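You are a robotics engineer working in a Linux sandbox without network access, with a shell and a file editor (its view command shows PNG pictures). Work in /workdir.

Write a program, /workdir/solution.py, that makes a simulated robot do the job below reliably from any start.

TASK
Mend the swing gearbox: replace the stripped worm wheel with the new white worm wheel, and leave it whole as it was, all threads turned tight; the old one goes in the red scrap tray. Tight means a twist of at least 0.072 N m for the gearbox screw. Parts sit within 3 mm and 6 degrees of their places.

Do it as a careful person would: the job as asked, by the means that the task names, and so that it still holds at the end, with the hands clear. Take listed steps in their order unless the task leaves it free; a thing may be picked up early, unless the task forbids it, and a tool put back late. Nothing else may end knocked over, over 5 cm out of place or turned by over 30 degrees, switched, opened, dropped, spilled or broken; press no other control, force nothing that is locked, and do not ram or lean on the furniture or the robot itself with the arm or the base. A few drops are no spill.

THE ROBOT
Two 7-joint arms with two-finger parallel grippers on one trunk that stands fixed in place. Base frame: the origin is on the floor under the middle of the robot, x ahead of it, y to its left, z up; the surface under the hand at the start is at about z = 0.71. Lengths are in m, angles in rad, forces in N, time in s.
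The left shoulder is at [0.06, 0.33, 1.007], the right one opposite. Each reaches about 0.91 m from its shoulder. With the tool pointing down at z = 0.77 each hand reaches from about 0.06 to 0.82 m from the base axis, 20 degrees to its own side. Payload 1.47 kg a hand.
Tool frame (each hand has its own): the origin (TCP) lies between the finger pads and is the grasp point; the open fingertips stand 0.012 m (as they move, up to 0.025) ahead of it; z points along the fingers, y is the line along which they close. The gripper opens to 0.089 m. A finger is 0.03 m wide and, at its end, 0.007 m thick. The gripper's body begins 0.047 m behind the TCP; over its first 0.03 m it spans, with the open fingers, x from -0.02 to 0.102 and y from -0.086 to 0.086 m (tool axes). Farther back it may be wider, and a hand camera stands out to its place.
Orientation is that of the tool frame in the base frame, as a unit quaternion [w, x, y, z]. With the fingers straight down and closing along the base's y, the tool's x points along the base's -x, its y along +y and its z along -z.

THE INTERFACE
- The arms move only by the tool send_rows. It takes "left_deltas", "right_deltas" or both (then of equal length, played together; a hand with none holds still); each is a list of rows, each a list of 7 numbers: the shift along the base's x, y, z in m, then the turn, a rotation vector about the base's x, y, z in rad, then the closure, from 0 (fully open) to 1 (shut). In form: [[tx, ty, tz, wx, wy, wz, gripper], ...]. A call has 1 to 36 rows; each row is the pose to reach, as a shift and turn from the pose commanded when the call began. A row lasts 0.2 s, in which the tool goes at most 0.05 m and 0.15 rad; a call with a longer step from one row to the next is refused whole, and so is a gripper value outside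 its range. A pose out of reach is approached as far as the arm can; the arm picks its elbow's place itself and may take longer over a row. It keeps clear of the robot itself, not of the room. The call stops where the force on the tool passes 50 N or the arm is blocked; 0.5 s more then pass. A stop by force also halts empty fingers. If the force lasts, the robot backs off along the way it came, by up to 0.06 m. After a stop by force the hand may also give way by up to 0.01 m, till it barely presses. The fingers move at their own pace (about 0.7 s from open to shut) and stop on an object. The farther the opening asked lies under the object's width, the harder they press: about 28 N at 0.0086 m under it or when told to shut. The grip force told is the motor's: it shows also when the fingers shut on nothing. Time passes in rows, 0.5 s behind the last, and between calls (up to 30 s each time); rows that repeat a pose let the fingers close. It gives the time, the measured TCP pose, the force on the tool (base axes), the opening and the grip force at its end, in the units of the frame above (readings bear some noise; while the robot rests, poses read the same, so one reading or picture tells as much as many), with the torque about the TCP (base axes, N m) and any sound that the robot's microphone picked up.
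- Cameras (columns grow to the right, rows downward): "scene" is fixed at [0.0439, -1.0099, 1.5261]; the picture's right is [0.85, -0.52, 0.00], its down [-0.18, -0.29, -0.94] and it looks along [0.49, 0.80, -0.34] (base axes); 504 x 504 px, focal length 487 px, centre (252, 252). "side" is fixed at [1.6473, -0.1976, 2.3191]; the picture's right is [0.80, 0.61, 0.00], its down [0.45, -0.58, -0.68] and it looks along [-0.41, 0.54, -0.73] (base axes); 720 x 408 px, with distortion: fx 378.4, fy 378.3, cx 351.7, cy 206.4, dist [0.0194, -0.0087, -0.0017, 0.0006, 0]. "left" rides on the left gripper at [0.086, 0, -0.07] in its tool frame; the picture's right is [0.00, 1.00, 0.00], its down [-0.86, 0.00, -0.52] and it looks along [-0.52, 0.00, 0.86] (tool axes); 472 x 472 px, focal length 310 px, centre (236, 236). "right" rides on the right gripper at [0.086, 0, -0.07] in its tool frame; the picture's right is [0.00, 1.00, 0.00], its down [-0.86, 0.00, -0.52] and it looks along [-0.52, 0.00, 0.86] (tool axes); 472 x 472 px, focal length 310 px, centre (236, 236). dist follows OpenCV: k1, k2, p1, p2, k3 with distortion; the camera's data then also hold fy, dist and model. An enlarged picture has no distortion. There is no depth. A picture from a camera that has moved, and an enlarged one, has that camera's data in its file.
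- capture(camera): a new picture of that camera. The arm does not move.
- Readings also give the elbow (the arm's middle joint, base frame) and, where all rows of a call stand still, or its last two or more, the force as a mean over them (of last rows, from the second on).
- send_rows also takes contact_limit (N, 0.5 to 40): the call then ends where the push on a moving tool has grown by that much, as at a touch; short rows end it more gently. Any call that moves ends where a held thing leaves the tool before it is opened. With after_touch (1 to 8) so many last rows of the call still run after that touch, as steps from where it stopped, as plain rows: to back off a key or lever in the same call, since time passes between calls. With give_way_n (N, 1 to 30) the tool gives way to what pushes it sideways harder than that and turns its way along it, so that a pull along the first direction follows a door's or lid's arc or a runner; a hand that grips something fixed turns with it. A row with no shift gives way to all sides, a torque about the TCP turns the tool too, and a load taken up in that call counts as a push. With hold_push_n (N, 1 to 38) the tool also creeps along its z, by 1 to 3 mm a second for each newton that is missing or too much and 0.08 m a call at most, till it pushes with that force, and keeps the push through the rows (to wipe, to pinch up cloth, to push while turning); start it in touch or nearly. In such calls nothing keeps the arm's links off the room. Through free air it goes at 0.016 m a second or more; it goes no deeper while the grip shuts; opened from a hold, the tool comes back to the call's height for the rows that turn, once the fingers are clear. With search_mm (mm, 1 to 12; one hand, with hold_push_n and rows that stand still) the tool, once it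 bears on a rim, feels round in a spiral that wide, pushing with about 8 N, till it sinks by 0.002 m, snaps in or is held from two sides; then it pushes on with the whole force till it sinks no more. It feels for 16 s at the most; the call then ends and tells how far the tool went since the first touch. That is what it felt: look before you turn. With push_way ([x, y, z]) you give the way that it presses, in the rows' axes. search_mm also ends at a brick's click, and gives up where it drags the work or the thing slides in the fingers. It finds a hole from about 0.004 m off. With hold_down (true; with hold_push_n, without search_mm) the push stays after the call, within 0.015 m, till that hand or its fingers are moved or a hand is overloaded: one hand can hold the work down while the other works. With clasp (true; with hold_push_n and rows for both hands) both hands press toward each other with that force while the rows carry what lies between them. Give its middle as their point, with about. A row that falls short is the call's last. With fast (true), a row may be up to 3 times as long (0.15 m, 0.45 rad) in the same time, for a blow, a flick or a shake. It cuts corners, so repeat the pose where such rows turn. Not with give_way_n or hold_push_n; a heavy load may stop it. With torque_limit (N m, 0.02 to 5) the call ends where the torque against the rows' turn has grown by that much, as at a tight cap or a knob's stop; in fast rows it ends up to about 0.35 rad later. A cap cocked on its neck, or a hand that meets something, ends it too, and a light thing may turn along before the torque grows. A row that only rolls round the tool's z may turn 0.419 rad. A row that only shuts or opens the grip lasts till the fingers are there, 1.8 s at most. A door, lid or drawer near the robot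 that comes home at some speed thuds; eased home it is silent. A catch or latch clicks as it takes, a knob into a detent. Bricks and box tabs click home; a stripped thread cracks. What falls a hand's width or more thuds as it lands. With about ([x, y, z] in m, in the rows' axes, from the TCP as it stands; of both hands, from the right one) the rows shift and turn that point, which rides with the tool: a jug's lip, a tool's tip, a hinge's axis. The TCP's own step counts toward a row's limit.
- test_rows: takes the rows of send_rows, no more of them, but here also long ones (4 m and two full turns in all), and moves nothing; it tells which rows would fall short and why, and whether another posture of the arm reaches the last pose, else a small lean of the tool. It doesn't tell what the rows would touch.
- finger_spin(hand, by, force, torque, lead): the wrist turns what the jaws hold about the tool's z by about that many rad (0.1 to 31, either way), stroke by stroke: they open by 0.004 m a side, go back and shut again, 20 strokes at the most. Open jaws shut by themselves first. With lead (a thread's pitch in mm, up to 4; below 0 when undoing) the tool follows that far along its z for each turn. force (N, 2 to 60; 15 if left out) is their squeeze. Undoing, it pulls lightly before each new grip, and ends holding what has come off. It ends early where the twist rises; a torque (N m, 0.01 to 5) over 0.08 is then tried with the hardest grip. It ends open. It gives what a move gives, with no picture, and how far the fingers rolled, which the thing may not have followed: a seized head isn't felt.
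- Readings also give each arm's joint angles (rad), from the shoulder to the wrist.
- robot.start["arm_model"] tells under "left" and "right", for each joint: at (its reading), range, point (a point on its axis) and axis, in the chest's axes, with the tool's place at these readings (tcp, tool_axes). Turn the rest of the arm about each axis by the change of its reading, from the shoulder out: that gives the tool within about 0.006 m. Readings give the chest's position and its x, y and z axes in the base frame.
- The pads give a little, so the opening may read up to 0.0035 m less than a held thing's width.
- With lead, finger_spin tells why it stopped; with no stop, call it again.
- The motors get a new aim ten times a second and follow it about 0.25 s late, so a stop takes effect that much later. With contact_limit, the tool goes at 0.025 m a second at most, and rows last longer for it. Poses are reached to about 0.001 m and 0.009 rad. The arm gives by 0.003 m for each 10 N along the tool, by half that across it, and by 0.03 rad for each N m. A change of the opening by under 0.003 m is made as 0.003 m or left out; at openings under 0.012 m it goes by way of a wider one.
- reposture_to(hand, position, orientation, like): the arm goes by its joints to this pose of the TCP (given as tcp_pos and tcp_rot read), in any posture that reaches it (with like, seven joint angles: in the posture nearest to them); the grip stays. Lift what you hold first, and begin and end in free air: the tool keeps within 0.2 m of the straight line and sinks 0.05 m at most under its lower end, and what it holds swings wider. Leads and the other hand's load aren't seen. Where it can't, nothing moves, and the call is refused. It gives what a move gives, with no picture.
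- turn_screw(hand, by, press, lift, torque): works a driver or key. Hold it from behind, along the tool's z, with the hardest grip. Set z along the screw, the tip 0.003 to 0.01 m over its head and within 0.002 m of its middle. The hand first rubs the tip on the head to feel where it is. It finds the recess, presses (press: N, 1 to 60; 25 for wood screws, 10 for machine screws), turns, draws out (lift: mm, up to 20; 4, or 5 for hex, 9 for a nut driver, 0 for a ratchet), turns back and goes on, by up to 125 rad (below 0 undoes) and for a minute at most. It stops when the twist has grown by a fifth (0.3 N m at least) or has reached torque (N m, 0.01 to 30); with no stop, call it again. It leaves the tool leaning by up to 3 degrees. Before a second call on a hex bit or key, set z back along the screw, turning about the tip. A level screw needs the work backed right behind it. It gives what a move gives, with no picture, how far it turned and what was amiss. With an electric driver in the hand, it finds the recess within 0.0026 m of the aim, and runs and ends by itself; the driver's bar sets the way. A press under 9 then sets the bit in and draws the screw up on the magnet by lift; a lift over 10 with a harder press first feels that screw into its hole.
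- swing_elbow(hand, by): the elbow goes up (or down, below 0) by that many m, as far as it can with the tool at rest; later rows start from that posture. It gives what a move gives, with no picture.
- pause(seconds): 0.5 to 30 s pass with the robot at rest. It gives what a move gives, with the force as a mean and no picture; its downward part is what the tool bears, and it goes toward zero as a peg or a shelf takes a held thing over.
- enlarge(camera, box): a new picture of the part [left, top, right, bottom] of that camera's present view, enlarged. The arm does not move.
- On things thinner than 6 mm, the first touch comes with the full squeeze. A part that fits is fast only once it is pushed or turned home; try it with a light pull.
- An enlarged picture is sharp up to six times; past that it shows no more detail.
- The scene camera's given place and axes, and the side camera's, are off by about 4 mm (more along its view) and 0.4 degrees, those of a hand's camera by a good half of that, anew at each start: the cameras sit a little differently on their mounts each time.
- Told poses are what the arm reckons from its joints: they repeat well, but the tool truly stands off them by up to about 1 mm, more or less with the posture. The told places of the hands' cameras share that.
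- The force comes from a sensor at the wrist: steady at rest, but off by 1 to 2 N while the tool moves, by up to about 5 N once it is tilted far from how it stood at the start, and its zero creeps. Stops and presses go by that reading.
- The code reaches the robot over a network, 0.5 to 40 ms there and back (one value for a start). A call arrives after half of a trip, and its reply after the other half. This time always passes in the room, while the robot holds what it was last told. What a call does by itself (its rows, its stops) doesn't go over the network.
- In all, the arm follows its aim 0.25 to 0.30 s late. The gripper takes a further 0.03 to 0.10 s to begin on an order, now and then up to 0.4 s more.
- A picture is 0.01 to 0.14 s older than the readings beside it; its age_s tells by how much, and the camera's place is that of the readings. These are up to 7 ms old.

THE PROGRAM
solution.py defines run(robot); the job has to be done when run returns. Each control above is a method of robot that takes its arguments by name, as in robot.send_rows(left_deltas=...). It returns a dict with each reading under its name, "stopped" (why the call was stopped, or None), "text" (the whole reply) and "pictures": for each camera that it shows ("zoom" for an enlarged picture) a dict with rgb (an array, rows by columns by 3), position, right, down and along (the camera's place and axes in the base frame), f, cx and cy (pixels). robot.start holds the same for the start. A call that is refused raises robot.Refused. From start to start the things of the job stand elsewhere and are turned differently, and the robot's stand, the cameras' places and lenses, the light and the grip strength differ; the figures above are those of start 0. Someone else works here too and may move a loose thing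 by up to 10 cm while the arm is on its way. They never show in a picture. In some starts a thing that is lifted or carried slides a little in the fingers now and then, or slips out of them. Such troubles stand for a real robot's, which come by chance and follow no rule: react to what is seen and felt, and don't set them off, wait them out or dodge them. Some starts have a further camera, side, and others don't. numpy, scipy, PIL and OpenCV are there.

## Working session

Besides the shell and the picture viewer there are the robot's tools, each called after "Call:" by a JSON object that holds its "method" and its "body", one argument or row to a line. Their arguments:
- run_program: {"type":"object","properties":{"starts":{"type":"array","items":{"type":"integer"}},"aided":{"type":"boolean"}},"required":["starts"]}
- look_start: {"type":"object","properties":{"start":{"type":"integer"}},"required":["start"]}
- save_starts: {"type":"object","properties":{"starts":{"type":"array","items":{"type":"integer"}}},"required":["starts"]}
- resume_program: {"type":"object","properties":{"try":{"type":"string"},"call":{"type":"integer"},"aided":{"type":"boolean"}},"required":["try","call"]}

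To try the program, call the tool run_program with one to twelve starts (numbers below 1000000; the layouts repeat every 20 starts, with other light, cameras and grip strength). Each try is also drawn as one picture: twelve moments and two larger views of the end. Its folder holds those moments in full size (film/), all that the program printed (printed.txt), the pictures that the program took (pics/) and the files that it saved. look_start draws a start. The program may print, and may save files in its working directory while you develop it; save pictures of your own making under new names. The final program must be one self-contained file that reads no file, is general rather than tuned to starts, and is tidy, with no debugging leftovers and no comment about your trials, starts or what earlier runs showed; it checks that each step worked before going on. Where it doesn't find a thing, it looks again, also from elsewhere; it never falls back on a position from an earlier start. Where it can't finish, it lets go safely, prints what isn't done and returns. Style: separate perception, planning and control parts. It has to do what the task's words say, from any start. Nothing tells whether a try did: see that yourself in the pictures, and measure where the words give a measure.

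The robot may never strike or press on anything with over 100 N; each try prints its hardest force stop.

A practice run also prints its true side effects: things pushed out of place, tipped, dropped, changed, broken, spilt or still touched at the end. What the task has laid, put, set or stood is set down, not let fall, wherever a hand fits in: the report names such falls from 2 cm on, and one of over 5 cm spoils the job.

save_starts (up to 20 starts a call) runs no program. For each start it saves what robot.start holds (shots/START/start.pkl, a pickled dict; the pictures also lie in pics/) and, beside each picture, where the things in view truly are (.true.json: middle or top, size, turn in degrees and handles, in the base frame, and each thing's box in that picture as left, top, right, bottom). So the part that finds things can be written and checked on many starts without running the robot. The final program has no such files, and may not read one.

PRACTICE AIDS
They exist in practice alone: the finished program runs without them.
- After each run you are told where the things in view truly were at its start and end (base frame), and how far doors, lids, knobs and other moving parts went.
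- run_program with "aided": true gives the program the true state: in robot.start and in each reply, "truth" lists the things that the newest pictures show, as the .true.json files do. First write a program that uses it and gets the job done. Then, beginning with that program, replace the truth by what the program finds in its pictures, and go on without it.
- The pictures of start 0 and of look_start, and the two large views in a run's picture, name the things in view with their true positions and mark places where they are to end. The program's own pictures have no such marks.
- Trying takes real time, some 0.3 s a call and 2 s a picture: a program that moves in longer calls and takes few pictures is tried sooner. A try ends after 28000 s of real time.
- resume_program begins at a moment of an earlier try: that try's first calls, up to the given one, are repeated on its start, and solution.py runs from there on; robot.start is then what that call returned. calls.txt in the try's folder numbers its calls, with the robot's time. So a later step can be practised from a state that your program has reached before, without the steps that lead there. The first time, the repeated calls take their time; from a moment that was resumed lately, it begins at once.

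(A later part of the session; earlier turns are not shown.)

```bash
cd /workdir && sed -n 561,1107p src/e_job.py
```

```text
        """Put the cover on; see that its holes lie over the threaded ones, and feel that it lies flat."""
        self.mount(COVER)
        housing = self.scout.gearbox
        heading = work_heading(housing)
        seen = self.scout.sight_gearbox(housing.centre, housing.axis, 0.005, heading)[1]
        corner = at(min(laid_out(MOTOR_CORNERS, housing.centre, housing.axis), key=partial(stretch, "right")), PLATE_TOP)
        if (seen.count < 2 or abs(wrap(seen.axis - housing.axis)) > 0.025
                or self.right.feel_top(corner, nearest_heading("right", corner, housing.axis + np.pi / 2)) > 0.001):
            self.grasp_on_spindle(COVER, heading)
            self.lift_off(COVER)
            raise Unfinished("the cover does not sit true on the housing")

    def mount_knob(self):
        """Set the knob on the spindle, press on it till it snaps home, and try it with a light pull."""
        arm = self.right
        if KNOB in self.scout.loose:
            self.mount(KNOB)
        gearbox = self.scout.inspect()[1]
        arm.feel_top(at(gearbox.centre, KNOB.seat + KNOB.height), work_heading(gearbox))
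        arm.press(40, "snap")
        self.grasp_on_spindle(KNOB, arm.heading)
        seated = arm.aim
        fast = not arm.draw_up(0.003, 3, 0.0007)
        arm.move(seated, steady=True)
        self.release(KNOB)
        if not fast:
            raise Unfinished("the knob does not snap home")

    def scrap(self, part):
        """Bring a part to the tray; the right hand puts it within the reach of the left one."""
        scout, left = self.scout, self.left
        if part not in scout.loose or stretch("left", scout.loose[part].top) > 0.675:
            self.remove(part)
        self.right.rest()
        tray = scout.search_tray(WORK_AREAS["left"])
        if scout.loose[part].fallen:
            lying = scout.locate_fallen(left, part)
            if length(lying.middle[:2] - tray) > 0.05:
                self.gleaner.seize(left, part, lying)
                self.gleaner.lay(tray, np.pi)
                scout.locate_fallen(left, part)
        else:
            scout.loose[part].heading = np.pi
            self.fetch(left, part)
            left.rise(part.clear)
            self.set_down(scout.search_tray(tray), TRAY_FLOOR)
        if length(scout.search_tray(tray) - scout.loose[part].top[:2]) > 0.05:
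            raise Unfinished(f"the {part.name} is not in the tray")
        left.rest()


# ---------------------------------------------------------------------------------------------
# Working the screws
# ---------------------------------------------------------------------------------------------

PRESS = 17
TIGHT_TWIST = 0.18


class Screwdriver:
    """Brings the driver into the right hand, works it, and lays it back in its cradle.

    The right hand can pick it up only by the side, but has to work it from behind: the left hand
    holds it by its neck while the right one changes between the two grips.
    """

    def __init__(self, scout):
        self.scout, self.left, self.right = scout, scout.left, scout.right
        self.from_behind = False
        self.tip = DRIVER_REACH * UP

    @property
    def neck(self):
        return handover_place(self.scout.cradle)

    def lift(self, place, heading):
        """Take the lying driver by its handle, with the fingers at a place or as near to it as they get."""
        right = self.right
        right.travel(at(place, DRIVER_AXIS + 0.055), heading)
        if right.touch(place, 4, slow=0.02):
            right.move(right.aim + 0.003 * UP)
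        right.grip(0)
        if not right.holds(HANDLE_WIDTH) or right.place[2] > DRIVER_AXIS + FINGERTIP:
            right.grip(0.052)
            return False
        self.from_behind = False
        right.rise(right.aim[2] + 0.04, step=0.01)
        return True

    def lay(self, place, heading):
        right = self.right
        right.travel(place + 0.035 * UP, heading)
        right.touch(place - 0.005 * UP, 3, slow=0.02)
        right.grip(0.052)
        right.rise(CRUISE)
        self.scout.driver = self.scout.cradle

    def tidy(self):
        """See that the driver lies in its cradle, and bring it there if it does not."""
        cradle = self.scout.cradle
        for along in (0.022, 0.07, 0.022, 0.07):
            seen = self.scout.locate_driver()
            if seen.lies_like(cradle):
                return
            reverse = is_reversed(seen)
            place, heading = handle_pose(seen, along, reverse)
            if self.lift(at(place, TABLE + FINGERTIP - 0.002), heading):
                self.lay(*handle_pose(cradle, along, reverse))
        raise Unfinished("the screwdriver does not lie in its cradle")

    def hand_to_left(self):
        left, right = self.left, self.right
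        if self.from_behind:
            self.raise_tip()
            right.move(self.neck + 0.06 * UP, -np.pi / 2, np.zeros(3))
        else:
            place, lean = crosswise_pose(self.neck)
            right.travel(self.neck + [0.02, -0.19, -0.05], -np.pi / 2)
            right.follow([right.pose(place - [0, 0.05, 0], lean=lean), right.pose(place, lean=lean)])
        left.travel(self.neck + [0, 0.26, 0.02], np.pi / 2, gap=0.06)
        left.move(self.neck + [0, 0.16, 0], lean=[-np.pi / 2, 0, 0])
        left.move(self.neck + [0, 0.06, 0])
        left.touch(self.neck + [0, 0.008, 0], 4)
        left.grip(0)
        if not left.holds(NECK_WIDTH):
            self.withdraw_left()
            raise Missing("the left hand has missed the screwdriver")
        right.grip(0.055)

    def withdraw_left(self):
        self.left.grip(0.06)
        self.left.move(self.neck + [0, 0.16, 0])
        self.left.rest()

    def take_from_left(self, from_behind):
        right = self.right
        place, lean = (self.neck + 0.06 * UP, np.zeros(3)) if from_behind else crosswise_pose(self.neck)
        right.move(place, lean=lean, dwell=2)
        right.grip(0)
        if not right.holds(HANDLE_WIDTH):
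            right.grip(0.055)
            raise Missing("the right hand has missed the screwdriver")
        self.from_behind = from_behind
        self.withdraw_left()

    def fetch(self):
        if not self.left.holds(NECK_WIDTH) and not self.right.holds(HANDLE_WIDTH):
            self.tidy()
            if not self.lift(*handle_pose(self.scout.driver)):
                raise Missing("the fingers did not find the screwdriver")
        if self.right.holds(HANDLE_WIDTH) and not self.from_behind:
            self.hand_to_left()
        if not self.right.holds(HANDLE_WIDTH):
            self.take_from_left(from_behind=True)

    def put_down(self):
        """Lay the driver in its cradle if a hand holds it."""
        right = self.right
        if right.holds(HANDLE_WIDTH) and self.from_behind:
            self.hand_to_left()
        if self.left.holds(NECK_WIDTH):
            self.take_from_left(from_behind=False)
        if right.holds(HANDLE_WIDTH):
            if length(right.lean) > 1:
                right.follow([right.pose(right.aim - [0, 0.05, 0]),
                              right.pose(self.neck + [0.02, -0.19, -0.05], lean=np.zeros(3))])
            self.lay(*handle_pose(self.scout.cradle))

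    @property
    def tip_place(self):
        return self.right.place + self.right.axes @ self.tip

    def bring_tip(self, goal, heading, dwell=0):
        place, lean = driver_pose(goal, self.tip, heading)
        self.right.move(place, heading, lean, dwell=dwell)

    def raise_tip(self):
        self.bring_tip(at(self.tip_place, max(self.tip_place[2], TIP_CRUISE)), self.right.heading)

    def carry_tip(self, goal, heading):
        self.raise_tip()
        self.bring_tip(at(goal, TIP_CRUISE), heading)
        self.bring_tip(goal, heading, dwell=1)

    def measure_tip(self, heading):
        """Find the driver's tip in the tool's axes: its length by touch, the rest by sight."""
        arm, board = self.right, board_spot(self.scout.cradle)
        self.carry_tip(at(board, BOARD_TOP + 0.03), heading)
        if not arm.touch(arm.aim - 0.042 * UP, 2, slow=0.02):
            raise Unfinished("the screwdriver's tip is not to be felt")
        ahead = (arm.place[2] - BOARD_TOP + 0.0005) / -arm.axes[2, 2]
        for aside in (0.02, -0.02):
            self.bring_tip(at(board + aside * unit(heading), BOARD_TOP + 0.06), heading, dwell=1)
            near = arm.place + ahead * arm.axes[:, 2]
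            view = arm.look(near, 0.02)
            pixel = find_tip(view, near)
            if pixel is not None:
                eye, ray = (view.eye - arm.place) @ arm.axes, view.ray(pixel) @ arm.axes
                self.tip = eye + ray * (ahead - eye[2]) / ray[2]
                return
        raise Unfinished("the screwdriver's tip is not to be seen")

    def aim_at(self, screw):
        """Bring the driver's tip just over a screw's head."""
        head = at(self.scout.gearbox.holes[screw], HEAD_TOP + self.scout.lifts[screw])
        heading = azimuth("right", head) + 1.4
        self.measure_tip(heading)
        self.carry_tip(head + 0.03 * UP, heading)
        head, score = find_part(self.right.look(head, 0.02), SCREW, head, 0.006, by_colour=False)[0]
        if score < 0.6:
            raise Unfinished("a screw's head is not to be seen")
        for _ in range(5):
            self.bring_tip(head + 0.006 * UP, heading)
            if length((self.tip_place - head)[:2]) < 0.0008:
                break

    def loosen(self, screw):
        self.aim_at(screw)
        self.right.turn_screw(by=-4, press=PRESS, lift=4)
        self.bring_tip(self.tip_place + 0.02 * UP, self.right.heading)

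    def tighten(self, screw):
        """Drive a screw home and turn on till the wrist feels it tight; tells whether it did."""
        arm, tight = self.right, False
        self.aim_at(screw)
        if "twist" in arm.turn_screw(by=60, press=PRESS, lift=4, torque=0.12):
            slack = arm.twist
            arm.stay(5, hold_push_n=PRESS)
            while arm.roll < 2.85 and arm.twist - slack < TIGHT_TWIST:
                arm.move(heading=arm.heading - 0.1, dwell=1, steady=True)
            tight = arm.twist - slack >= TIGHT_TWIST and self.tip_place[2] < HEAD_TOP
            self.scout.lifts[screw] = 0.0
            arm.move(heading=arm.heading + 0.05, steady=True)
        self.bring_tip(self.tip_place + 0.02 * UP, arm.heading)
        return tight


class Screws:
    """The cover's three screws: the fingers spin and carry them, the driver makes them tight."""

    def __init__(self, scout, fitter, driver):
        self.scout, self.right, self.driver = scout, scout.right, driver
        self.fitter, self.gleaner = fitter, fitter.gleaner
        self.carried = None
        self.slack = [0, 1, 2]

    def sight(self, screw):
        """The gearbox as it is now, with a screw seen in its hole."""
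        gearbox = self.scout.inspect()[1]
        if not gearbox.visible[screw]:
            self.lose(screw, gearbox.holes[screw])
            raise Missing("a screw is not in its hole")
        return gearbox

    def close_in(self, screw):
        """Bring the open fingers down around a screw's head till they touch the cover; returns their place."""
        arm, gearbox = self.right, self.sight(screw)
        xy = gearbox.holes[screw]
        arm.travel(at(xy, HEAD_TOP + FINGERTIP + 0.014), screw_heading(gearbox, screw),
                   SPINDLE_TOP + FINGERTIP + 0.015, SCREW.open_gap)
        arm.touch(at(xy, PLATE_TOP + FINGERTIP - 0.003), 3)
        if abs(arm.place[2] - FINGERTIP - PLATE_TOP) > 0.0025:
            raise Unfinished("the fingers do not get down around a screw's head")
        return at(xy, arm.place[2])

    def stroke(self, low, way):
        """Turn a screw by one stroke of the wrist, up (way 1) or down (-1); tells whether the fingers hold it."""
        arm, gap = self.right, SCREW.open_gap
        first, last = (azimuth("right", low) + end * way * HALF_STROKE for end in (-1, 1))
        start, end = (low, low + STROKE_RISE * UP)[::way]
        try:
            arm.follow([arm.pose(gap=gap), arm.pose(start, first, gap=gap),
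                        arm.pose(start, first, gap=0), arm.pose(end, last, gap=0)], steady=True)
        except Unfinished:
            arm.grip(gap)
            return False
        return arm.laden

    def spin(self, screw, way, strokes):
        """Turn a screw in its thread by some strokes, and feel how high it then stands."""
        arm, lifts = self.right, self.scout.lifts
        plate = self.close_in(screw)
        arm.move(plate + 0.0006 * UP, steady=True)
        for _ in range(strokes):
            if not self.stroke(plate + 0.0006 * UP, way):
                break
        arm.grip(SCREW.open_gap)
        arm.rise(HEAD_TOP + FINGERTIP + 0.014)
        arm.grip(0)
        arm.touch(plate + lifts[screw] * (way > 0) * UP, 2)
        lifts[screw] = float(np.clip(arm.place[2] - plate[2] - 0.003, 0, THREAD))
        arm.rest()

    def undo(self, screw):
        """Turn a screw up to the last turns of its thread; the driver starts one that the fingers cannot."""
        lifts = self.scout.lifts
        for tries in range(6):
            before = lifts[screw]
            if before > THREAD / 2:
                return
            self.spin(screw, 1, int((THREAD - 0.0012 - before) / STROKE_RISE))
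            if tries >= 2 and lifts[screw] < before + 0.0005:
                self.driver.fetch()
                self.driver.loosen(screw)
                self.driver.put_down()
        raise Unfinished("a screw does not come loose")

    def draw_out(self, screw):
        """Turn an undone screw on, with a light pull after each stroke, till it comes away in the fingers."""
        arm = self.right
        low = self.close_in(screw) + (HEAD + THREAD - SCREW.depth) * UP
        self.lose(screw, low)
        arm.move(low, steady=True)
        for _ in range(9):
            if not self.stroke(low, 1):
                break
            if arm.draw_up(0.004, 2.5, 0.0007):
                del self.scout.loose[SCREW]
                self.carried, arm.hang = screw, SCREW.hang
                return
        arm.grip(SCREW.open_gap)
        raise Unfinished("a screw does not come out of its hole")

    def pluck(self, screw):
        """Take a screw out of the rack by its head."""
        arm = self.right
        rack, heading = self.scout.inspect_rack()
        top = at(rack.places[screw], BOARD_TOP + SCREW.height)
        arm.travel(top + (FINGERTIP + 0.03) * UP, heading, gap=SCREW.open_gap)
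        self.lose(screw, top)
        self.fitter.grasp(arm, SCREW, top, heading)
        del self.scout.loose[SCREW]
        self.carried = screw
        arm.rise(arm.aim[2] + 0.012, step=0.004)

    def lose(self, screw, near):
        """Note that it is no longer sure where a screw is."""
        self.scout.lifts.pop(screw, None)
        self.scout.racked.discard(screw)
        self.scout.lose(SCREW, near)
        self.carried = None

    def is_in_hole(self, screw):
        """Look whether a screw stands in its hole of the gearbox or of the rack, and note where."""
        scout = self.scout
        scout.lifts[screw] = THREAD
        if scout.inspect()[1].scores[screw] > 0.7:
            return True
        del scout.lifts[screw]
        scout.racked.add(screw)
        if scout.inspect_rack()[0].scores[screw] > 0.7:
            return True
        scout.racked.remove(screw)
        return False

    def seize_fallen(self):
        """Get the fallen screw into the right hand in such a way that leaning stands it up; returns its tilt."""
        for _ in range(ROUNDS):
            lying = self.scout.locate_fallen(self.right, SCREW)
            pinch = self.gleaner.seize(self.right, SCREW, lying)
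            if pinch.righting and lying.tilt < np.pi / 2:
                return lying.tilt
            self.gleaner.turn_over(lying, pinch)
        raise Unfinished("a fallen screw cannot be turned over")

    def retrieve(self, screw):
        """If a screw has gone astray, find it; one that has fallen is stood in its hole of the gearbox."""
        scout, gleaner = self.scout, self.gleaner
        if SCREW not in scout.loose:
            return
        if not self.is_in_hole(screw):
            tilt, hole = self.seize_fallen(), scout.gearbox.holes[screw]
            heading = gleaner.lean_heading(at(hole, PLATE_TOP + 0.008), tilt)
            beside = hole + 0.006 * unit(bearing(scout.gearbox.centre - hole))
            gleaner.lean_over(at(beside, PLATE_TOP + SCREW.shape.extent(0) + 0.008), heading, tilt)
            self.touch_tip()
            self.feel_in(hole - beside, 0.004)
            scout.lose(SCREW, hole)
            gleaner.withdraw()
            if not self.is_in_hole(screw):
                raise Unfinished("a screw does not stay in its hole")
        del scout.loose[SCREW]

    def touch_tip(self):
        """Touch the held screw's tip down beside a hole, which gauges its length."""
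        if not self.right.touch(self.right.aim - 0.022 * UP, 2, slow=0.022):
            raise Unfinished("a screw's tip is not to be felt")

    def feel_in(self, shift, depth):
        """From where its tip has touched, shift the held screw over a hole and feel it in."""
        arm = self.right
        beside, rim = arm.aim, arm.place[2]
        arm.follow([arm.pose(at(beside, rim + 0.003)), *[arm.pose(at(beside[:2] + shift, rim + 0.003))] * 2])
        if not arm.feel_down(rim - depth, 2, 0.0012, rings=4):
            arm.rise(CRUISE)
            raise Unfinished("a screw does not go into its hole")

    def insert(self, hole, depth, beside, heading):
        """Stand the carried screw in a hole; beside is a direction in which the hole's rim is wide."""
        arm, offset = self.right, 0.008 * unit(beside)
        arm.travel(hole + at(offset, arm.hang + 0.015), heading)
        if not arm.holds(SCREW.width):
            raise Slipped("a screw has slipped from the hand")
        self.touch_tip()
        top = at(arm.place, hole[2] + SCREW.height)
        seen, score = find_part(arm.look(top, 0.02), HELD_SCREW, top, 0.012, by_colour=False)[0]
        if score > 0.6 and length(seen - top) > 0.002:
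            offset = offset + (seen - top)[:2]
        self.feel_in(-offset, depth)
        arm.grip(SCREW.open_gap)
        self.carried = None
        arm.rise(CRUISE)

    def park(self):
        """Stand the carried screw, if there is one, in the rack."""
        screw = self.carried
        if screw is not None and self.right.holds(SCREW.width):
            rack, heading = self.scout.inspect_rack()
            inward = rack.axis + np.pi * (screw == 2)
            self.insert(at(rack.holes[screw], RACK_TOP), RACK_TOP - BOARD_TOP, inward, heading)
            self.scout.racked.add(screw)
        elif screw is not None:
            self.lose(screw, self.right.place)

    def take_out(self, screw):
        scout = self.scout
        self.retrieve(screw)
        if screw in scout.lifts:
            self.undo(screw)
            self.draw_out(screw)
        self.park()

    def put_in(self, screw):
        """Stand a screw in its hole of the gearbox, unless it is there."""
        scout = self.scout
        self.retrieve(screw)
        if screw in scout.racked:
            self.pluck(screw)
        if self.carried is not None:
            gearbox = scout.inspect()[1]
            hole = gearbox.holes[screw]
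            self.insert(at(hole, PLATE_TOP), PLATE_TOP - SCREW.seat, bearing(gearbox.centre - hole),
                        screw_heading(gearbox, screw))
            scout.lifts[screw] = THREAD

    def run_down(self, screw):
        """Spin a screw most of the way home."""
        lifts = self.scout.lifts
        self.put_in(screw)
        for _ in range(3):
            self.spin(screw, -1, int(lifts[screw] / STROKE_RISE) - 1)
            if lifts[screw] < THREAD / 2:
                self.sight(screw)
                return
        raise Unfinished("a screw does not take its thread")

    def tighten(self):
        if self.slack:
            self.scout.inspect()
            self.driver.fetch()
        while self.slack:
            if not any(self.driver.tighten(self.slack[0]) for _ in range(2)):
                raise Unfinished("a screw could not be turned tight")
            del self.slack[0]
        self.driver.put_down()


# ---------------------------------------------------------------------------------------------
# The job
# ---------------------------------------------------------------------------------------------

ATTEMPTS = 6


class Job:
    """The steps of the repair in their order; each can be begun again after the hands let go."""

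    def __init__(self, robot):
        self.troubles = (Unfinished, robot.Refused)
        self.left, self.right = Arm(robot, "left"), Arm(robot, "right")
        self.scout = Scout(self.left, self.right)
        self.gleaner = Gleaner(self.scout)
        self.fitter = Fitter(self.scout, self.gleaner)
        self.driver = Screwdriver(self.scout)
        self.screws = Screws(self.scout, self.fitter, self.driver)

    def steps(self):
        fitter, screws = self.fitter, self.screws
        return [
            ("find the gearbox, the new wheel and the screwdriver", self.survey),
            ("stand the new wheel ready on the bench", partial(fitter.remove, NEW_WHEEL)),
            ("pull off the knob", partial(fitter.remove, KNOB)),
            *((f"take out screw {screw + 1}", partial(screws.take_out, screw)) for screw in range(3)),
            ("lift off the cover", partial(fitter.remove, COVER)),
            ("take out the collar", partial(fitter.remove, COLLAR)),
            ("take out the stripped wheel and put it in the tray", partial(fitter.scrap, OLD_WHEEL)),
            ("put in the new wheel", partial(fitter.mount, NEW_WHEEL)),
            ("put in the collar", partial(fitter.mount, COLLAR)),
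            ("put on the cover", fitter.mount_cover),
            *((f"put in screw {screw + 1}", partial(screws.put_in, screw)) for screw in range(3)),
            *((f"run down screw {screw + 1}", partial(screws.run_down, screw)) for screw in range(3)),
            ("turn the screws tight", screws.tighten),
            ("press on the knob", fitter.mount_knob),
            ("see that the screwdriver is back in its cradle", self.driver.tidy),
        ]

    def survey(self):
        self.left.rest()
        self.right.rest()
        self.scout.survey()

    def tried(self, action):
        """Do an action; tells whether it worked, and prints why if it did not."""
        try:
            action()
        except self.troubles as trouble:
            print(f"Trouble: {trouble}.")
            return False
        return True

    def let_go(self):
        """Put down whatever the hands hold, and bring them clear of the work."""
        for arm in (self.left, self.right):
            arm.stay(3)
        for action in (self.gleaner.park, self.fitter.park, self.screws.park, self.driver.put_down,
                       self.left.rest, self.right.rest):
            any(self.tried(action) for _ in range(2))

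    def attempt(self, step):
        for _ in range(ATTEMPTS):
            if self.tried(step):
                return True
            self.let_go()
        return False

    def run(self, steps):
        for done, (_, step) in enumerate(steps):
            if not self.attempt(step):
                print("Not done: " + "; ".join(name for name, _ in steps[done:]) + ".")
                return
        self.tried(self.right.rest)
        print("The gearbox is mended.")


def run(robot):
    job = Job(robot)
    job.run(job.steps())
```

```bash
cd /workdir && cat src/c_plan.py; cat tmp/x10.py; cat tmp/x8.py
```

```text
# ---------------------------------------------------------------------------------------------
# Planning
# ---------------------------------------------------------------------------------------------

ROLL_RANGE = 2.45
HALF_STROKE = 2.25
STROKE_RISE = PITCH * HALF_STROKE / np.pi
MOST_LEAN = np.radians(70)
HOVER = 0.08
CRUISE = TABLE + 0.2
LOW = CRUISE - 0.03
TIP_CRUISE = SPINDLE_TOP + 0.012
LOOKOUT = TABLE + 0.32
RESTS = {"left": np.array([0.33, 0.45, 1.0]), "right": np.array([0.33, -0.42, 1.0])}
WORK_AREAS = {"left": np.array([0.55, 0.15]), "right": np.array([0.52, -0.17])}


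def azimuth(side, xy):
    return bearing(np.asarray(xy)[:2] - SHOULDERS[side])


def stretch(side, xy):
    return np.linalg.norm(np.asarray(xy)[..., :2] - SHOULDERS[side], axis=-1)


def reach(z):
    """How far from its shoulder a hand that points down gets at a height."""
    return np.sqrt(0.715 ** 2 - (z - 0.746) ** 2)


def nearest_heading(side, xy, wish):
    """The heading nearest to a wish that the wrist can take at a place."""
    return azimuth(side, xy) + np.clip(wrap(wish - azimuth(side, xy)), -ROLL_RANGE, ROLL_RANGE)


def within_reach(side, xy, z):
    """The place nearest to xy that the hand can take at a height."""
    distance = np.clip(stretch(side, xy), 0.28, reach(z) - 0.005)
    return at(SHOULDERS[side] + distance * unit(azimuth(side, xy)), z)


def lookouts(side, near):
    """High poses from which to search around a place, the most promising first."""
    ahead = azimuth(side, near)
    for shift, wish in (([0, 0], np.pi), ([0, 0], ahead + 1.3), ([0, 0], ahead - 1.3),
                        ([0, 0.15], np.pi), ([0, -0.15], np.pi), ([-0.12, 0], ahead)):
        place = within_reach(side, near + shift + 0.04 * unit(wish), LOOKOUT)
        yield place, nearest_heading(side, place, wish)


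def surroundings(xy, distance, rings=1):
    """A place, and then rings of places around it that lie about a distance apart."""
    return [xy] + [xy + ring * distance * unit(k * np.pi / 3 / ring)
                   for ring in range(1, rings + 1) for k in range(6 * ring)]


def square_heading(gearbox, wish):
    """The heading nearest to a wish that is square to the cover's edges."""
    return wish + wrap(4 * (gearbox.axis - wish)) / 4


def work_heading(gearbox):
    """A square heading with the camera on the side away from the shoulder."""
    return square_heading(gearbox, azimuth("right", gearbox.centre) + 0.75)


def screw_heading(gearbox, screw):
    """A heading at which both fingers pass by the cover's boss on their way to a screw."""
    ahead = azimuth("right", gearbox.holes[screw])
    return ahead + wrap(2 * (bearing(gearbox.holes[screw] - gearbox.centre) - ahead)) / 2


def cover_heading(gearbox, cover):
    """A heading square to the loose cover's edges that suits the wrist there and on the gearbox."""
    fits = work_heading(gearbox) - gearbox.axis + np.array([0, -1, 1, 2]) * np.pi / 2
    return next(cover.axis + fit for fit in fits
                if all(abs(wrap(pose.axis + fit - azimuth("right", pose.centre))) < ROLL_RANGE - 0.1
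                       for pose in (gearbox, cover)))


def inspection_place(side, centre, heading, z):
    """Where the hand stands for its camera to look almost straight down on a place at a height."""
    return within_reach(side, centre - 0.048 * unit(heading), max(z + 0.138, LOW))


def board_axes(driver):
    """The directions along the driver as it lies on its board, and across to the board's back."""
    aside = unit(driver.direction + np.pi / 2)
    return np.array([unit(driver.direction), aside * np.sign(aside[0])])


def motor_distance(gearbox, places):
    """How far places lie from the line that runs from the spindle to the motor's far end."""
    offset = places - gearbox.centre
    along = np.clip(offset @ unit(gearbox.axis), 0, 0.11)
    return np.linalg.norm(offset - along[..., None] * unit(gearbox.axis), axis=-1)


def board_distance(driver, places):
    offset = (places - driver.butt) @ board_axes(driver).T - [0.105, 0.048]
    return np.linalg.norm((np.abs(offset) - [0.115, 0.08]).clip(0), axis=-1)


def is_on_bench(cradle, xy):
    along, across = board_axes(cradle) @ (xy - cradle.butt)
    return along < 0.3 and across > -0.31


def free_spot(grid, clutter_map, gearbox, driver, taken, room, sides):
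    """A bare spot of the bench in front of the work, near the gearbox and in reach of the sides.

    taken lists (place, room) for the spots that are in use.
    """
    size = 2 * int((room + 0.025) / grid.step) + 1
    cost = grid.distances(gearbox.centre) + 2 * cv2.blur(np.float32(clutter_map), (size, size))
    ahead = grid.places[..., 0] - driver.butt[0]
    allowed = (ahead > -0.22) & (ahead < 0.04) & (grid.places[..., 0] > 0.22)
    allowed &= (motor_distance(gearbox, grid.places) > 0.135) & (board_distance(driver, grid.places) > room + 0.015)
    allowed &= motor_distance(gearbox, grid.places + 0.1 * unit(work_heading(gearbox))) > 0.07
    for side in sides:
        forward, distance = grid.places[..., 0] - SHOULDERS[side][0], stretch(side, grid.places)
        allowed &= (distance > 0.3) & (distance < 0.66) & (forward > 0.45 * distance)
    for place, other_room in taken:
        allowed &= grid.distances(place) > room + other_room + 0.035
    if not allowed.any():
        raise Unfinished("there is no room on the bench to put a part down")
    return grid.places[allowed][np.argmin(cost[allowed])]


@dataclass
class Block:
    """Something that stands on the bench, taken for an upright box."""
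    centre: np.ndarray
    axis: float
    half: tuple
    top: float
    flat: bool = False

    def distance(self, points):
        """How far points lie outside the box; below 0 inside it."""
        offset = (points[..., :2] - self.centre) @ np.array([unit(self.axis), unit(self.axis + np.pi / 2)]).T
        return np.maximum(np.max(np.abs(offset) - self.half, axis=-1), points[..., 2] - self.top)


def fixtures(gearbox, cradle):
    """The motor, the board with what is on it, and the easel behind them, as blocks."""
    return [Block(laid_out(np.array(row[:2]), origin, axis), axis, row[2:4], *row[4:])
            for rows, origin, axis in ((MOTOR_BLOCKS, gearbox.centre, gearbox.axis),
                                       (BOARD_BLOCKS + EASEL_BLOCKS, cradle.butt, cradle.direction))
            for row in rows]


def floors_around(xy, blocks):
    """The heights on which a thing can lie at a place or close to it."""
    return {max([TABLE] + [block.top for block in blocks if block.flat and block.distance(at(place, TABLE)) < 0])
            for place in surroundings(xy, 0.016)}


def room_at(points, blocks):
    """How widely points keep clear of blocks."""
    return min(np.min(block.distance(points)) for block in blocks)


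def hand_room(place, heading, lean, gap, blocks):
    """How widely the hand in a pose keeps clear of blocks."""
    boxes = np.vstack([FINGER_BOXES + [[0, -gap / 2, 0], [0, gap / 2, 0]], BODY_BOXES])
    shares = np.indices((9, 9, 9)).reshape(3, -1).T / 8
    points = boxes[:, :1] + shares * (boxes[:, 1:] - boxes[:, :1])
    return room_at(place + points @ tool_axes(heading, lean).T, blocks)


def is_in_the_open(xy, gearbox, cradle):
    """Whether the hand can move about low over a place."""
    return motor_distance(gearbox, xy) > 0.125 and xy[0] < cradle.butt[0] + 0.08


@dataclass
class Pinch:
    """A grip from above on a fallen part; twist is the heading's angle from where the part's top points.

    In a righting grip the part's foot end juts from the fingers' edge, and leaning the hand stands it up.
    """
    place: np.ndarray
    heading: float
    width: float
    gap: float
    twist: float
    righting: bool


def pinches(side, part, lying, blocks):
    """The best grip on a fallen part for each of some headings; first those that keep clear of blocks."""
    def crowding(pinch):
        return max(0, 0.002 - hand_room(pinch.place + 0.002 * UP, pinch.heading, np.zeros(3), pinch.gap, blocks))

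    shape, found = part.shape, []
    jut = (FINGER_WIDTH - shape.thickness) / 2 - 0.0025
    z = lying.middle[2] + FINGERTIP - min(0.006, shape.extent(lying.tilt) - 0.0005)
    for aside in np.radians([0, 180, 90, -90, 30, -30, 150, -150, 60, -60, 120, -120]):
        heading = nearest_heading(side, lying.middle, lying.direction + aside)
        across = unit(heading + np.pi / 2)
        angle = np.arccos(lying.axes[:2, 2] @ across)
        before, beyond = shape.extent(angle), shape.extent(np.pi - angle)
        middle, width = lying.middle[:2] + (beyond - before) / 2 * across, before + beyond
        gap, twist = width + part.slack / 2 + 0.005, aside if 0 < lying.tilt < 3 else 0
        choices = [Pinch(at(middle + shift * unit(heading), z), heading, width, gap, twist, twist == 0 and shift == jut)
                   for shift in (jut * np.cos(twist), 0, 0.006, -0.006, 0.012, -0.012)]
        if abs(wrap(heading - lying.direction - aside)) < 0.15:
            found.append(min(choices, key=crowding))
    return sorted(found, key=lambda pinch: (crowding(pinch), not pinch.righting))


def leaning(point, held, heading, angle):
    """The pose that brings a held point (tool axes) to a place, with the fingers raised toward the heading."""
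    lean = lean_towards(heading + np.pi, angle)
    return point - tool_axes(heading, lean) @ held, heading, lean


def leaning_headings(point, held, angle, gap, blocks):
    """The headings at which the right hand has room to lean over a point by an angle, the handiest first."""
    return [heading for heading in azimuth("right", point) + np.array([1.3, 1.0, 1.6, 0.7, 0.3, 0, -0.5, -1.0])
            if all(hand_room(*leaning(point + rise * UP, held, heading, lean), gap, blocks) > 0.002
                   for rise, lean in ((0, angle), (0.03, angle / 2), (0.03, 0)))]


@dataclass
class HoldDown:
    """A way for the left hand to press on the cover from one side, with its fingers shut."""
    side: float
    heading: float
    lean: np.ndarray
    press: np.ndarray

    def backed_off(self, outward, upward):
        return self.press + at(outward * unit(self.side), upward)


def hold_downs(gearbox):
    """Ways to hold the gearbox down that pass by the motor's body, the handiest first."""
    for offset in np.radians([35, 50, 25, 70, 90, -55, -70, 110, -90]):
        side = gearbox.axis % (2 * np.pi) + offset
        lean = lean_towards(side, np.radians(60))
        for roll in (np.pi / 2, -np.pi / 2):
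            heading = nearest_heading("left", gearbox.centre, side + roll)
            fingertip = at(gearbox.centre + 0.028 * unit(side), PLATE_TOP + 0.006)
            if abs(wrap(heading - side - roll)) < 0.2:
                yield HoldDown(side, heading, lean, fingertip - FINGERTIP * tool_axes(heading, lean)[:, 2])


def driver_pose(tip_goal, tip, heading):
    """The place and the lean that bring the driver's tip (tool axes) to a goal, upright if in reach."""
    short = stretch("right", tip_goal) - (reach(tip_goal[2] + tip[2]) - 0.003)
    lean = lean_towards(azimuth("right", tip_goal) + np.pi, max(0, short) / 0.43)
    return tip_goal - tool_axes(heading, lean) @ tip, lean


def handle_pose(driver, along=0.022, reverse=False):
    """The place and the heading at which the right hand grips the lying driver by its handle."""
    place = at(driver.butt + along * unit(driver.direction), DRIVER_AXIS + 0.013)
    return place, nearest_heading("right", place, driver.direction + np.pi * reverse)


def is_reversed(driver):
    """Whether the wrist can only take the lying driver with the camera toward its butt."""
    return abs(wrap(driver.direction - azimuth("right", driver.butt))) > ROLL_RANGE - 0.2


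def board_spot(driver):
    """A bare place on the board, behind the driver's cradle."""
    return driver.butt + [0.1, 0.035] @ board_axes(driver)


def rack_place(driver):
    """Where on the board the middle of the screw rack is to be expected."""
    return driver.butt + [0.152, 0.093] @ board_axes(driver)


def turning_place(driver):
    """A place of the bench in front of the board, beside which the right wrist can hang over the edge."""
    return driver.butt + [0.17, -0.11] @ board_axes(driver)


def handover_place(driver):
    """Where the driver's neck is while it passes from hand to hand: well within the bench's edges."""
    return at([min(driver.butt[0] - 0.02, 0.52), driver.butt[1] + 0.08], TABLE + 0.29)


def crosswise_pose(neck):
    """The place and the lean at which the right hand holds the driver upright by its side."""
    lean = np.array([np.pi / 2 - DRIVER_SLOPE, 0, 0])
    return neck + 0.068 * UP + turn(lean) @ (0.0125 * UP), lean

def experiment(job,robot):
    attempt=lambda f: any(job.tried(f) or job.let_go() for _ in range(4))
    job.run(job.steps()[:3]); d=job.driver; arm=job.right
    rng=np.random.default_rng(int(1e5*robot.start['right_tcp_pos'][0]))
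    def where():
        t=robot.known['blue screwdriver']; return (t['centre'],t['yaw'],t['tilt'])
    for kind in rng.permutation([0,0,1,2]):
        if kind==1:
            d.tidy(); d.lift(*handle_pose(job.scout.driver)); goal=d.neck+[0.02,-0.19,-0.05]
            arm.travel(arm.aim+rng.random()*(goal-arm.aim),-np.pi/2); arm.grip(0.038)
        else:
            if not attempt(d.fetch): return True
            if kind==0:
                a,b=board_spot(job.scout.cradle),job.scout.gearbox.holes[rng.integers(3)]
                d.carry_tip(at(a+rng.random()*(b-a),TIP_CRUISE),azimuth('right',b)+1.4)
            arm.grip(0.038)
        arm.stay(6); arm.rise(1.03); arm.grip(0); job.let_go(); n=robot.n
        for place,heading in list(lookouts('right',job.scout.cradle.butt))[:1]: arm.travel(place,heading); arm.look()
        w=where(); _save(job,robot,f'state{100+robot.n}.pkl'); robot.note('STEP',100+robot.n,'after call',robot.n)
        ok=attempt(d.tidy); print('kind',kind,w,'OK' if ok else 'LOST',n,robot.n)
        if not ok: return True
    return True
NAMES={'knob':'cream pull knob','cover':'black gearbox cover','collar':'brass clutch collar','stripped wheel':'stripped worm wheel','white wheel':'white worm wheel','screw':'gearbox screw'}
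def let_fall(job,xy,z):
    arm=job.right; arm.travel(at(xy,z),nearest_heading('right',xy,arm.heading))
    arm.follow([arm.pose(at(xy+[0.02,0],z)),arm.pose(at(xy+[0.04,0],z),gap=0.06),arm.pose(at(xy+[0.05,0],z),gap=0.06)]); arm.grip(0)
def experiment(job,robot):
    attempt=lambda f: any(job.tried(f) or job.let_go() for _ in range(ATTEMPTS))
    job.run(job.steps()[:9])
    for part in (NEW_WHEEL,KNOB,COLLAR):
        if attempt(lambda: job.fitter.fetch(job.right,part)):
            let_fall(job,job.scout.spots[OLD_WHEEL]-[0.03,0],0.87); job.let_go()
            robot.note('DROPPED',part.name); n=robot.n
            ok=attempt(lambda: (job.fitter.fetch(job.right,part),job.fitter.park()))
            print(part.name,'recovered' if ok else 'LOST',n,robot.n,[(t['centre'],t['tilt']) for t in robot.truth if t['name']==NAMES[part.name]])
            if not ok: return True
    job.run(job.steps()[9:12])
    for k in (0,1,2):
        if attempt(lambda: job.screws.pluck(k)):
            let_fall(job,job.scout.spots[COVER]-[0.03,0],0.87); job.let_go(); n=robot.n
        ok=attempt(lambda: job.screws.put_in(k)); print('screw',k,ok,n,robot.n)
        if not ok: return True
    job.run(job.steps()[15:18])
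    return True
```

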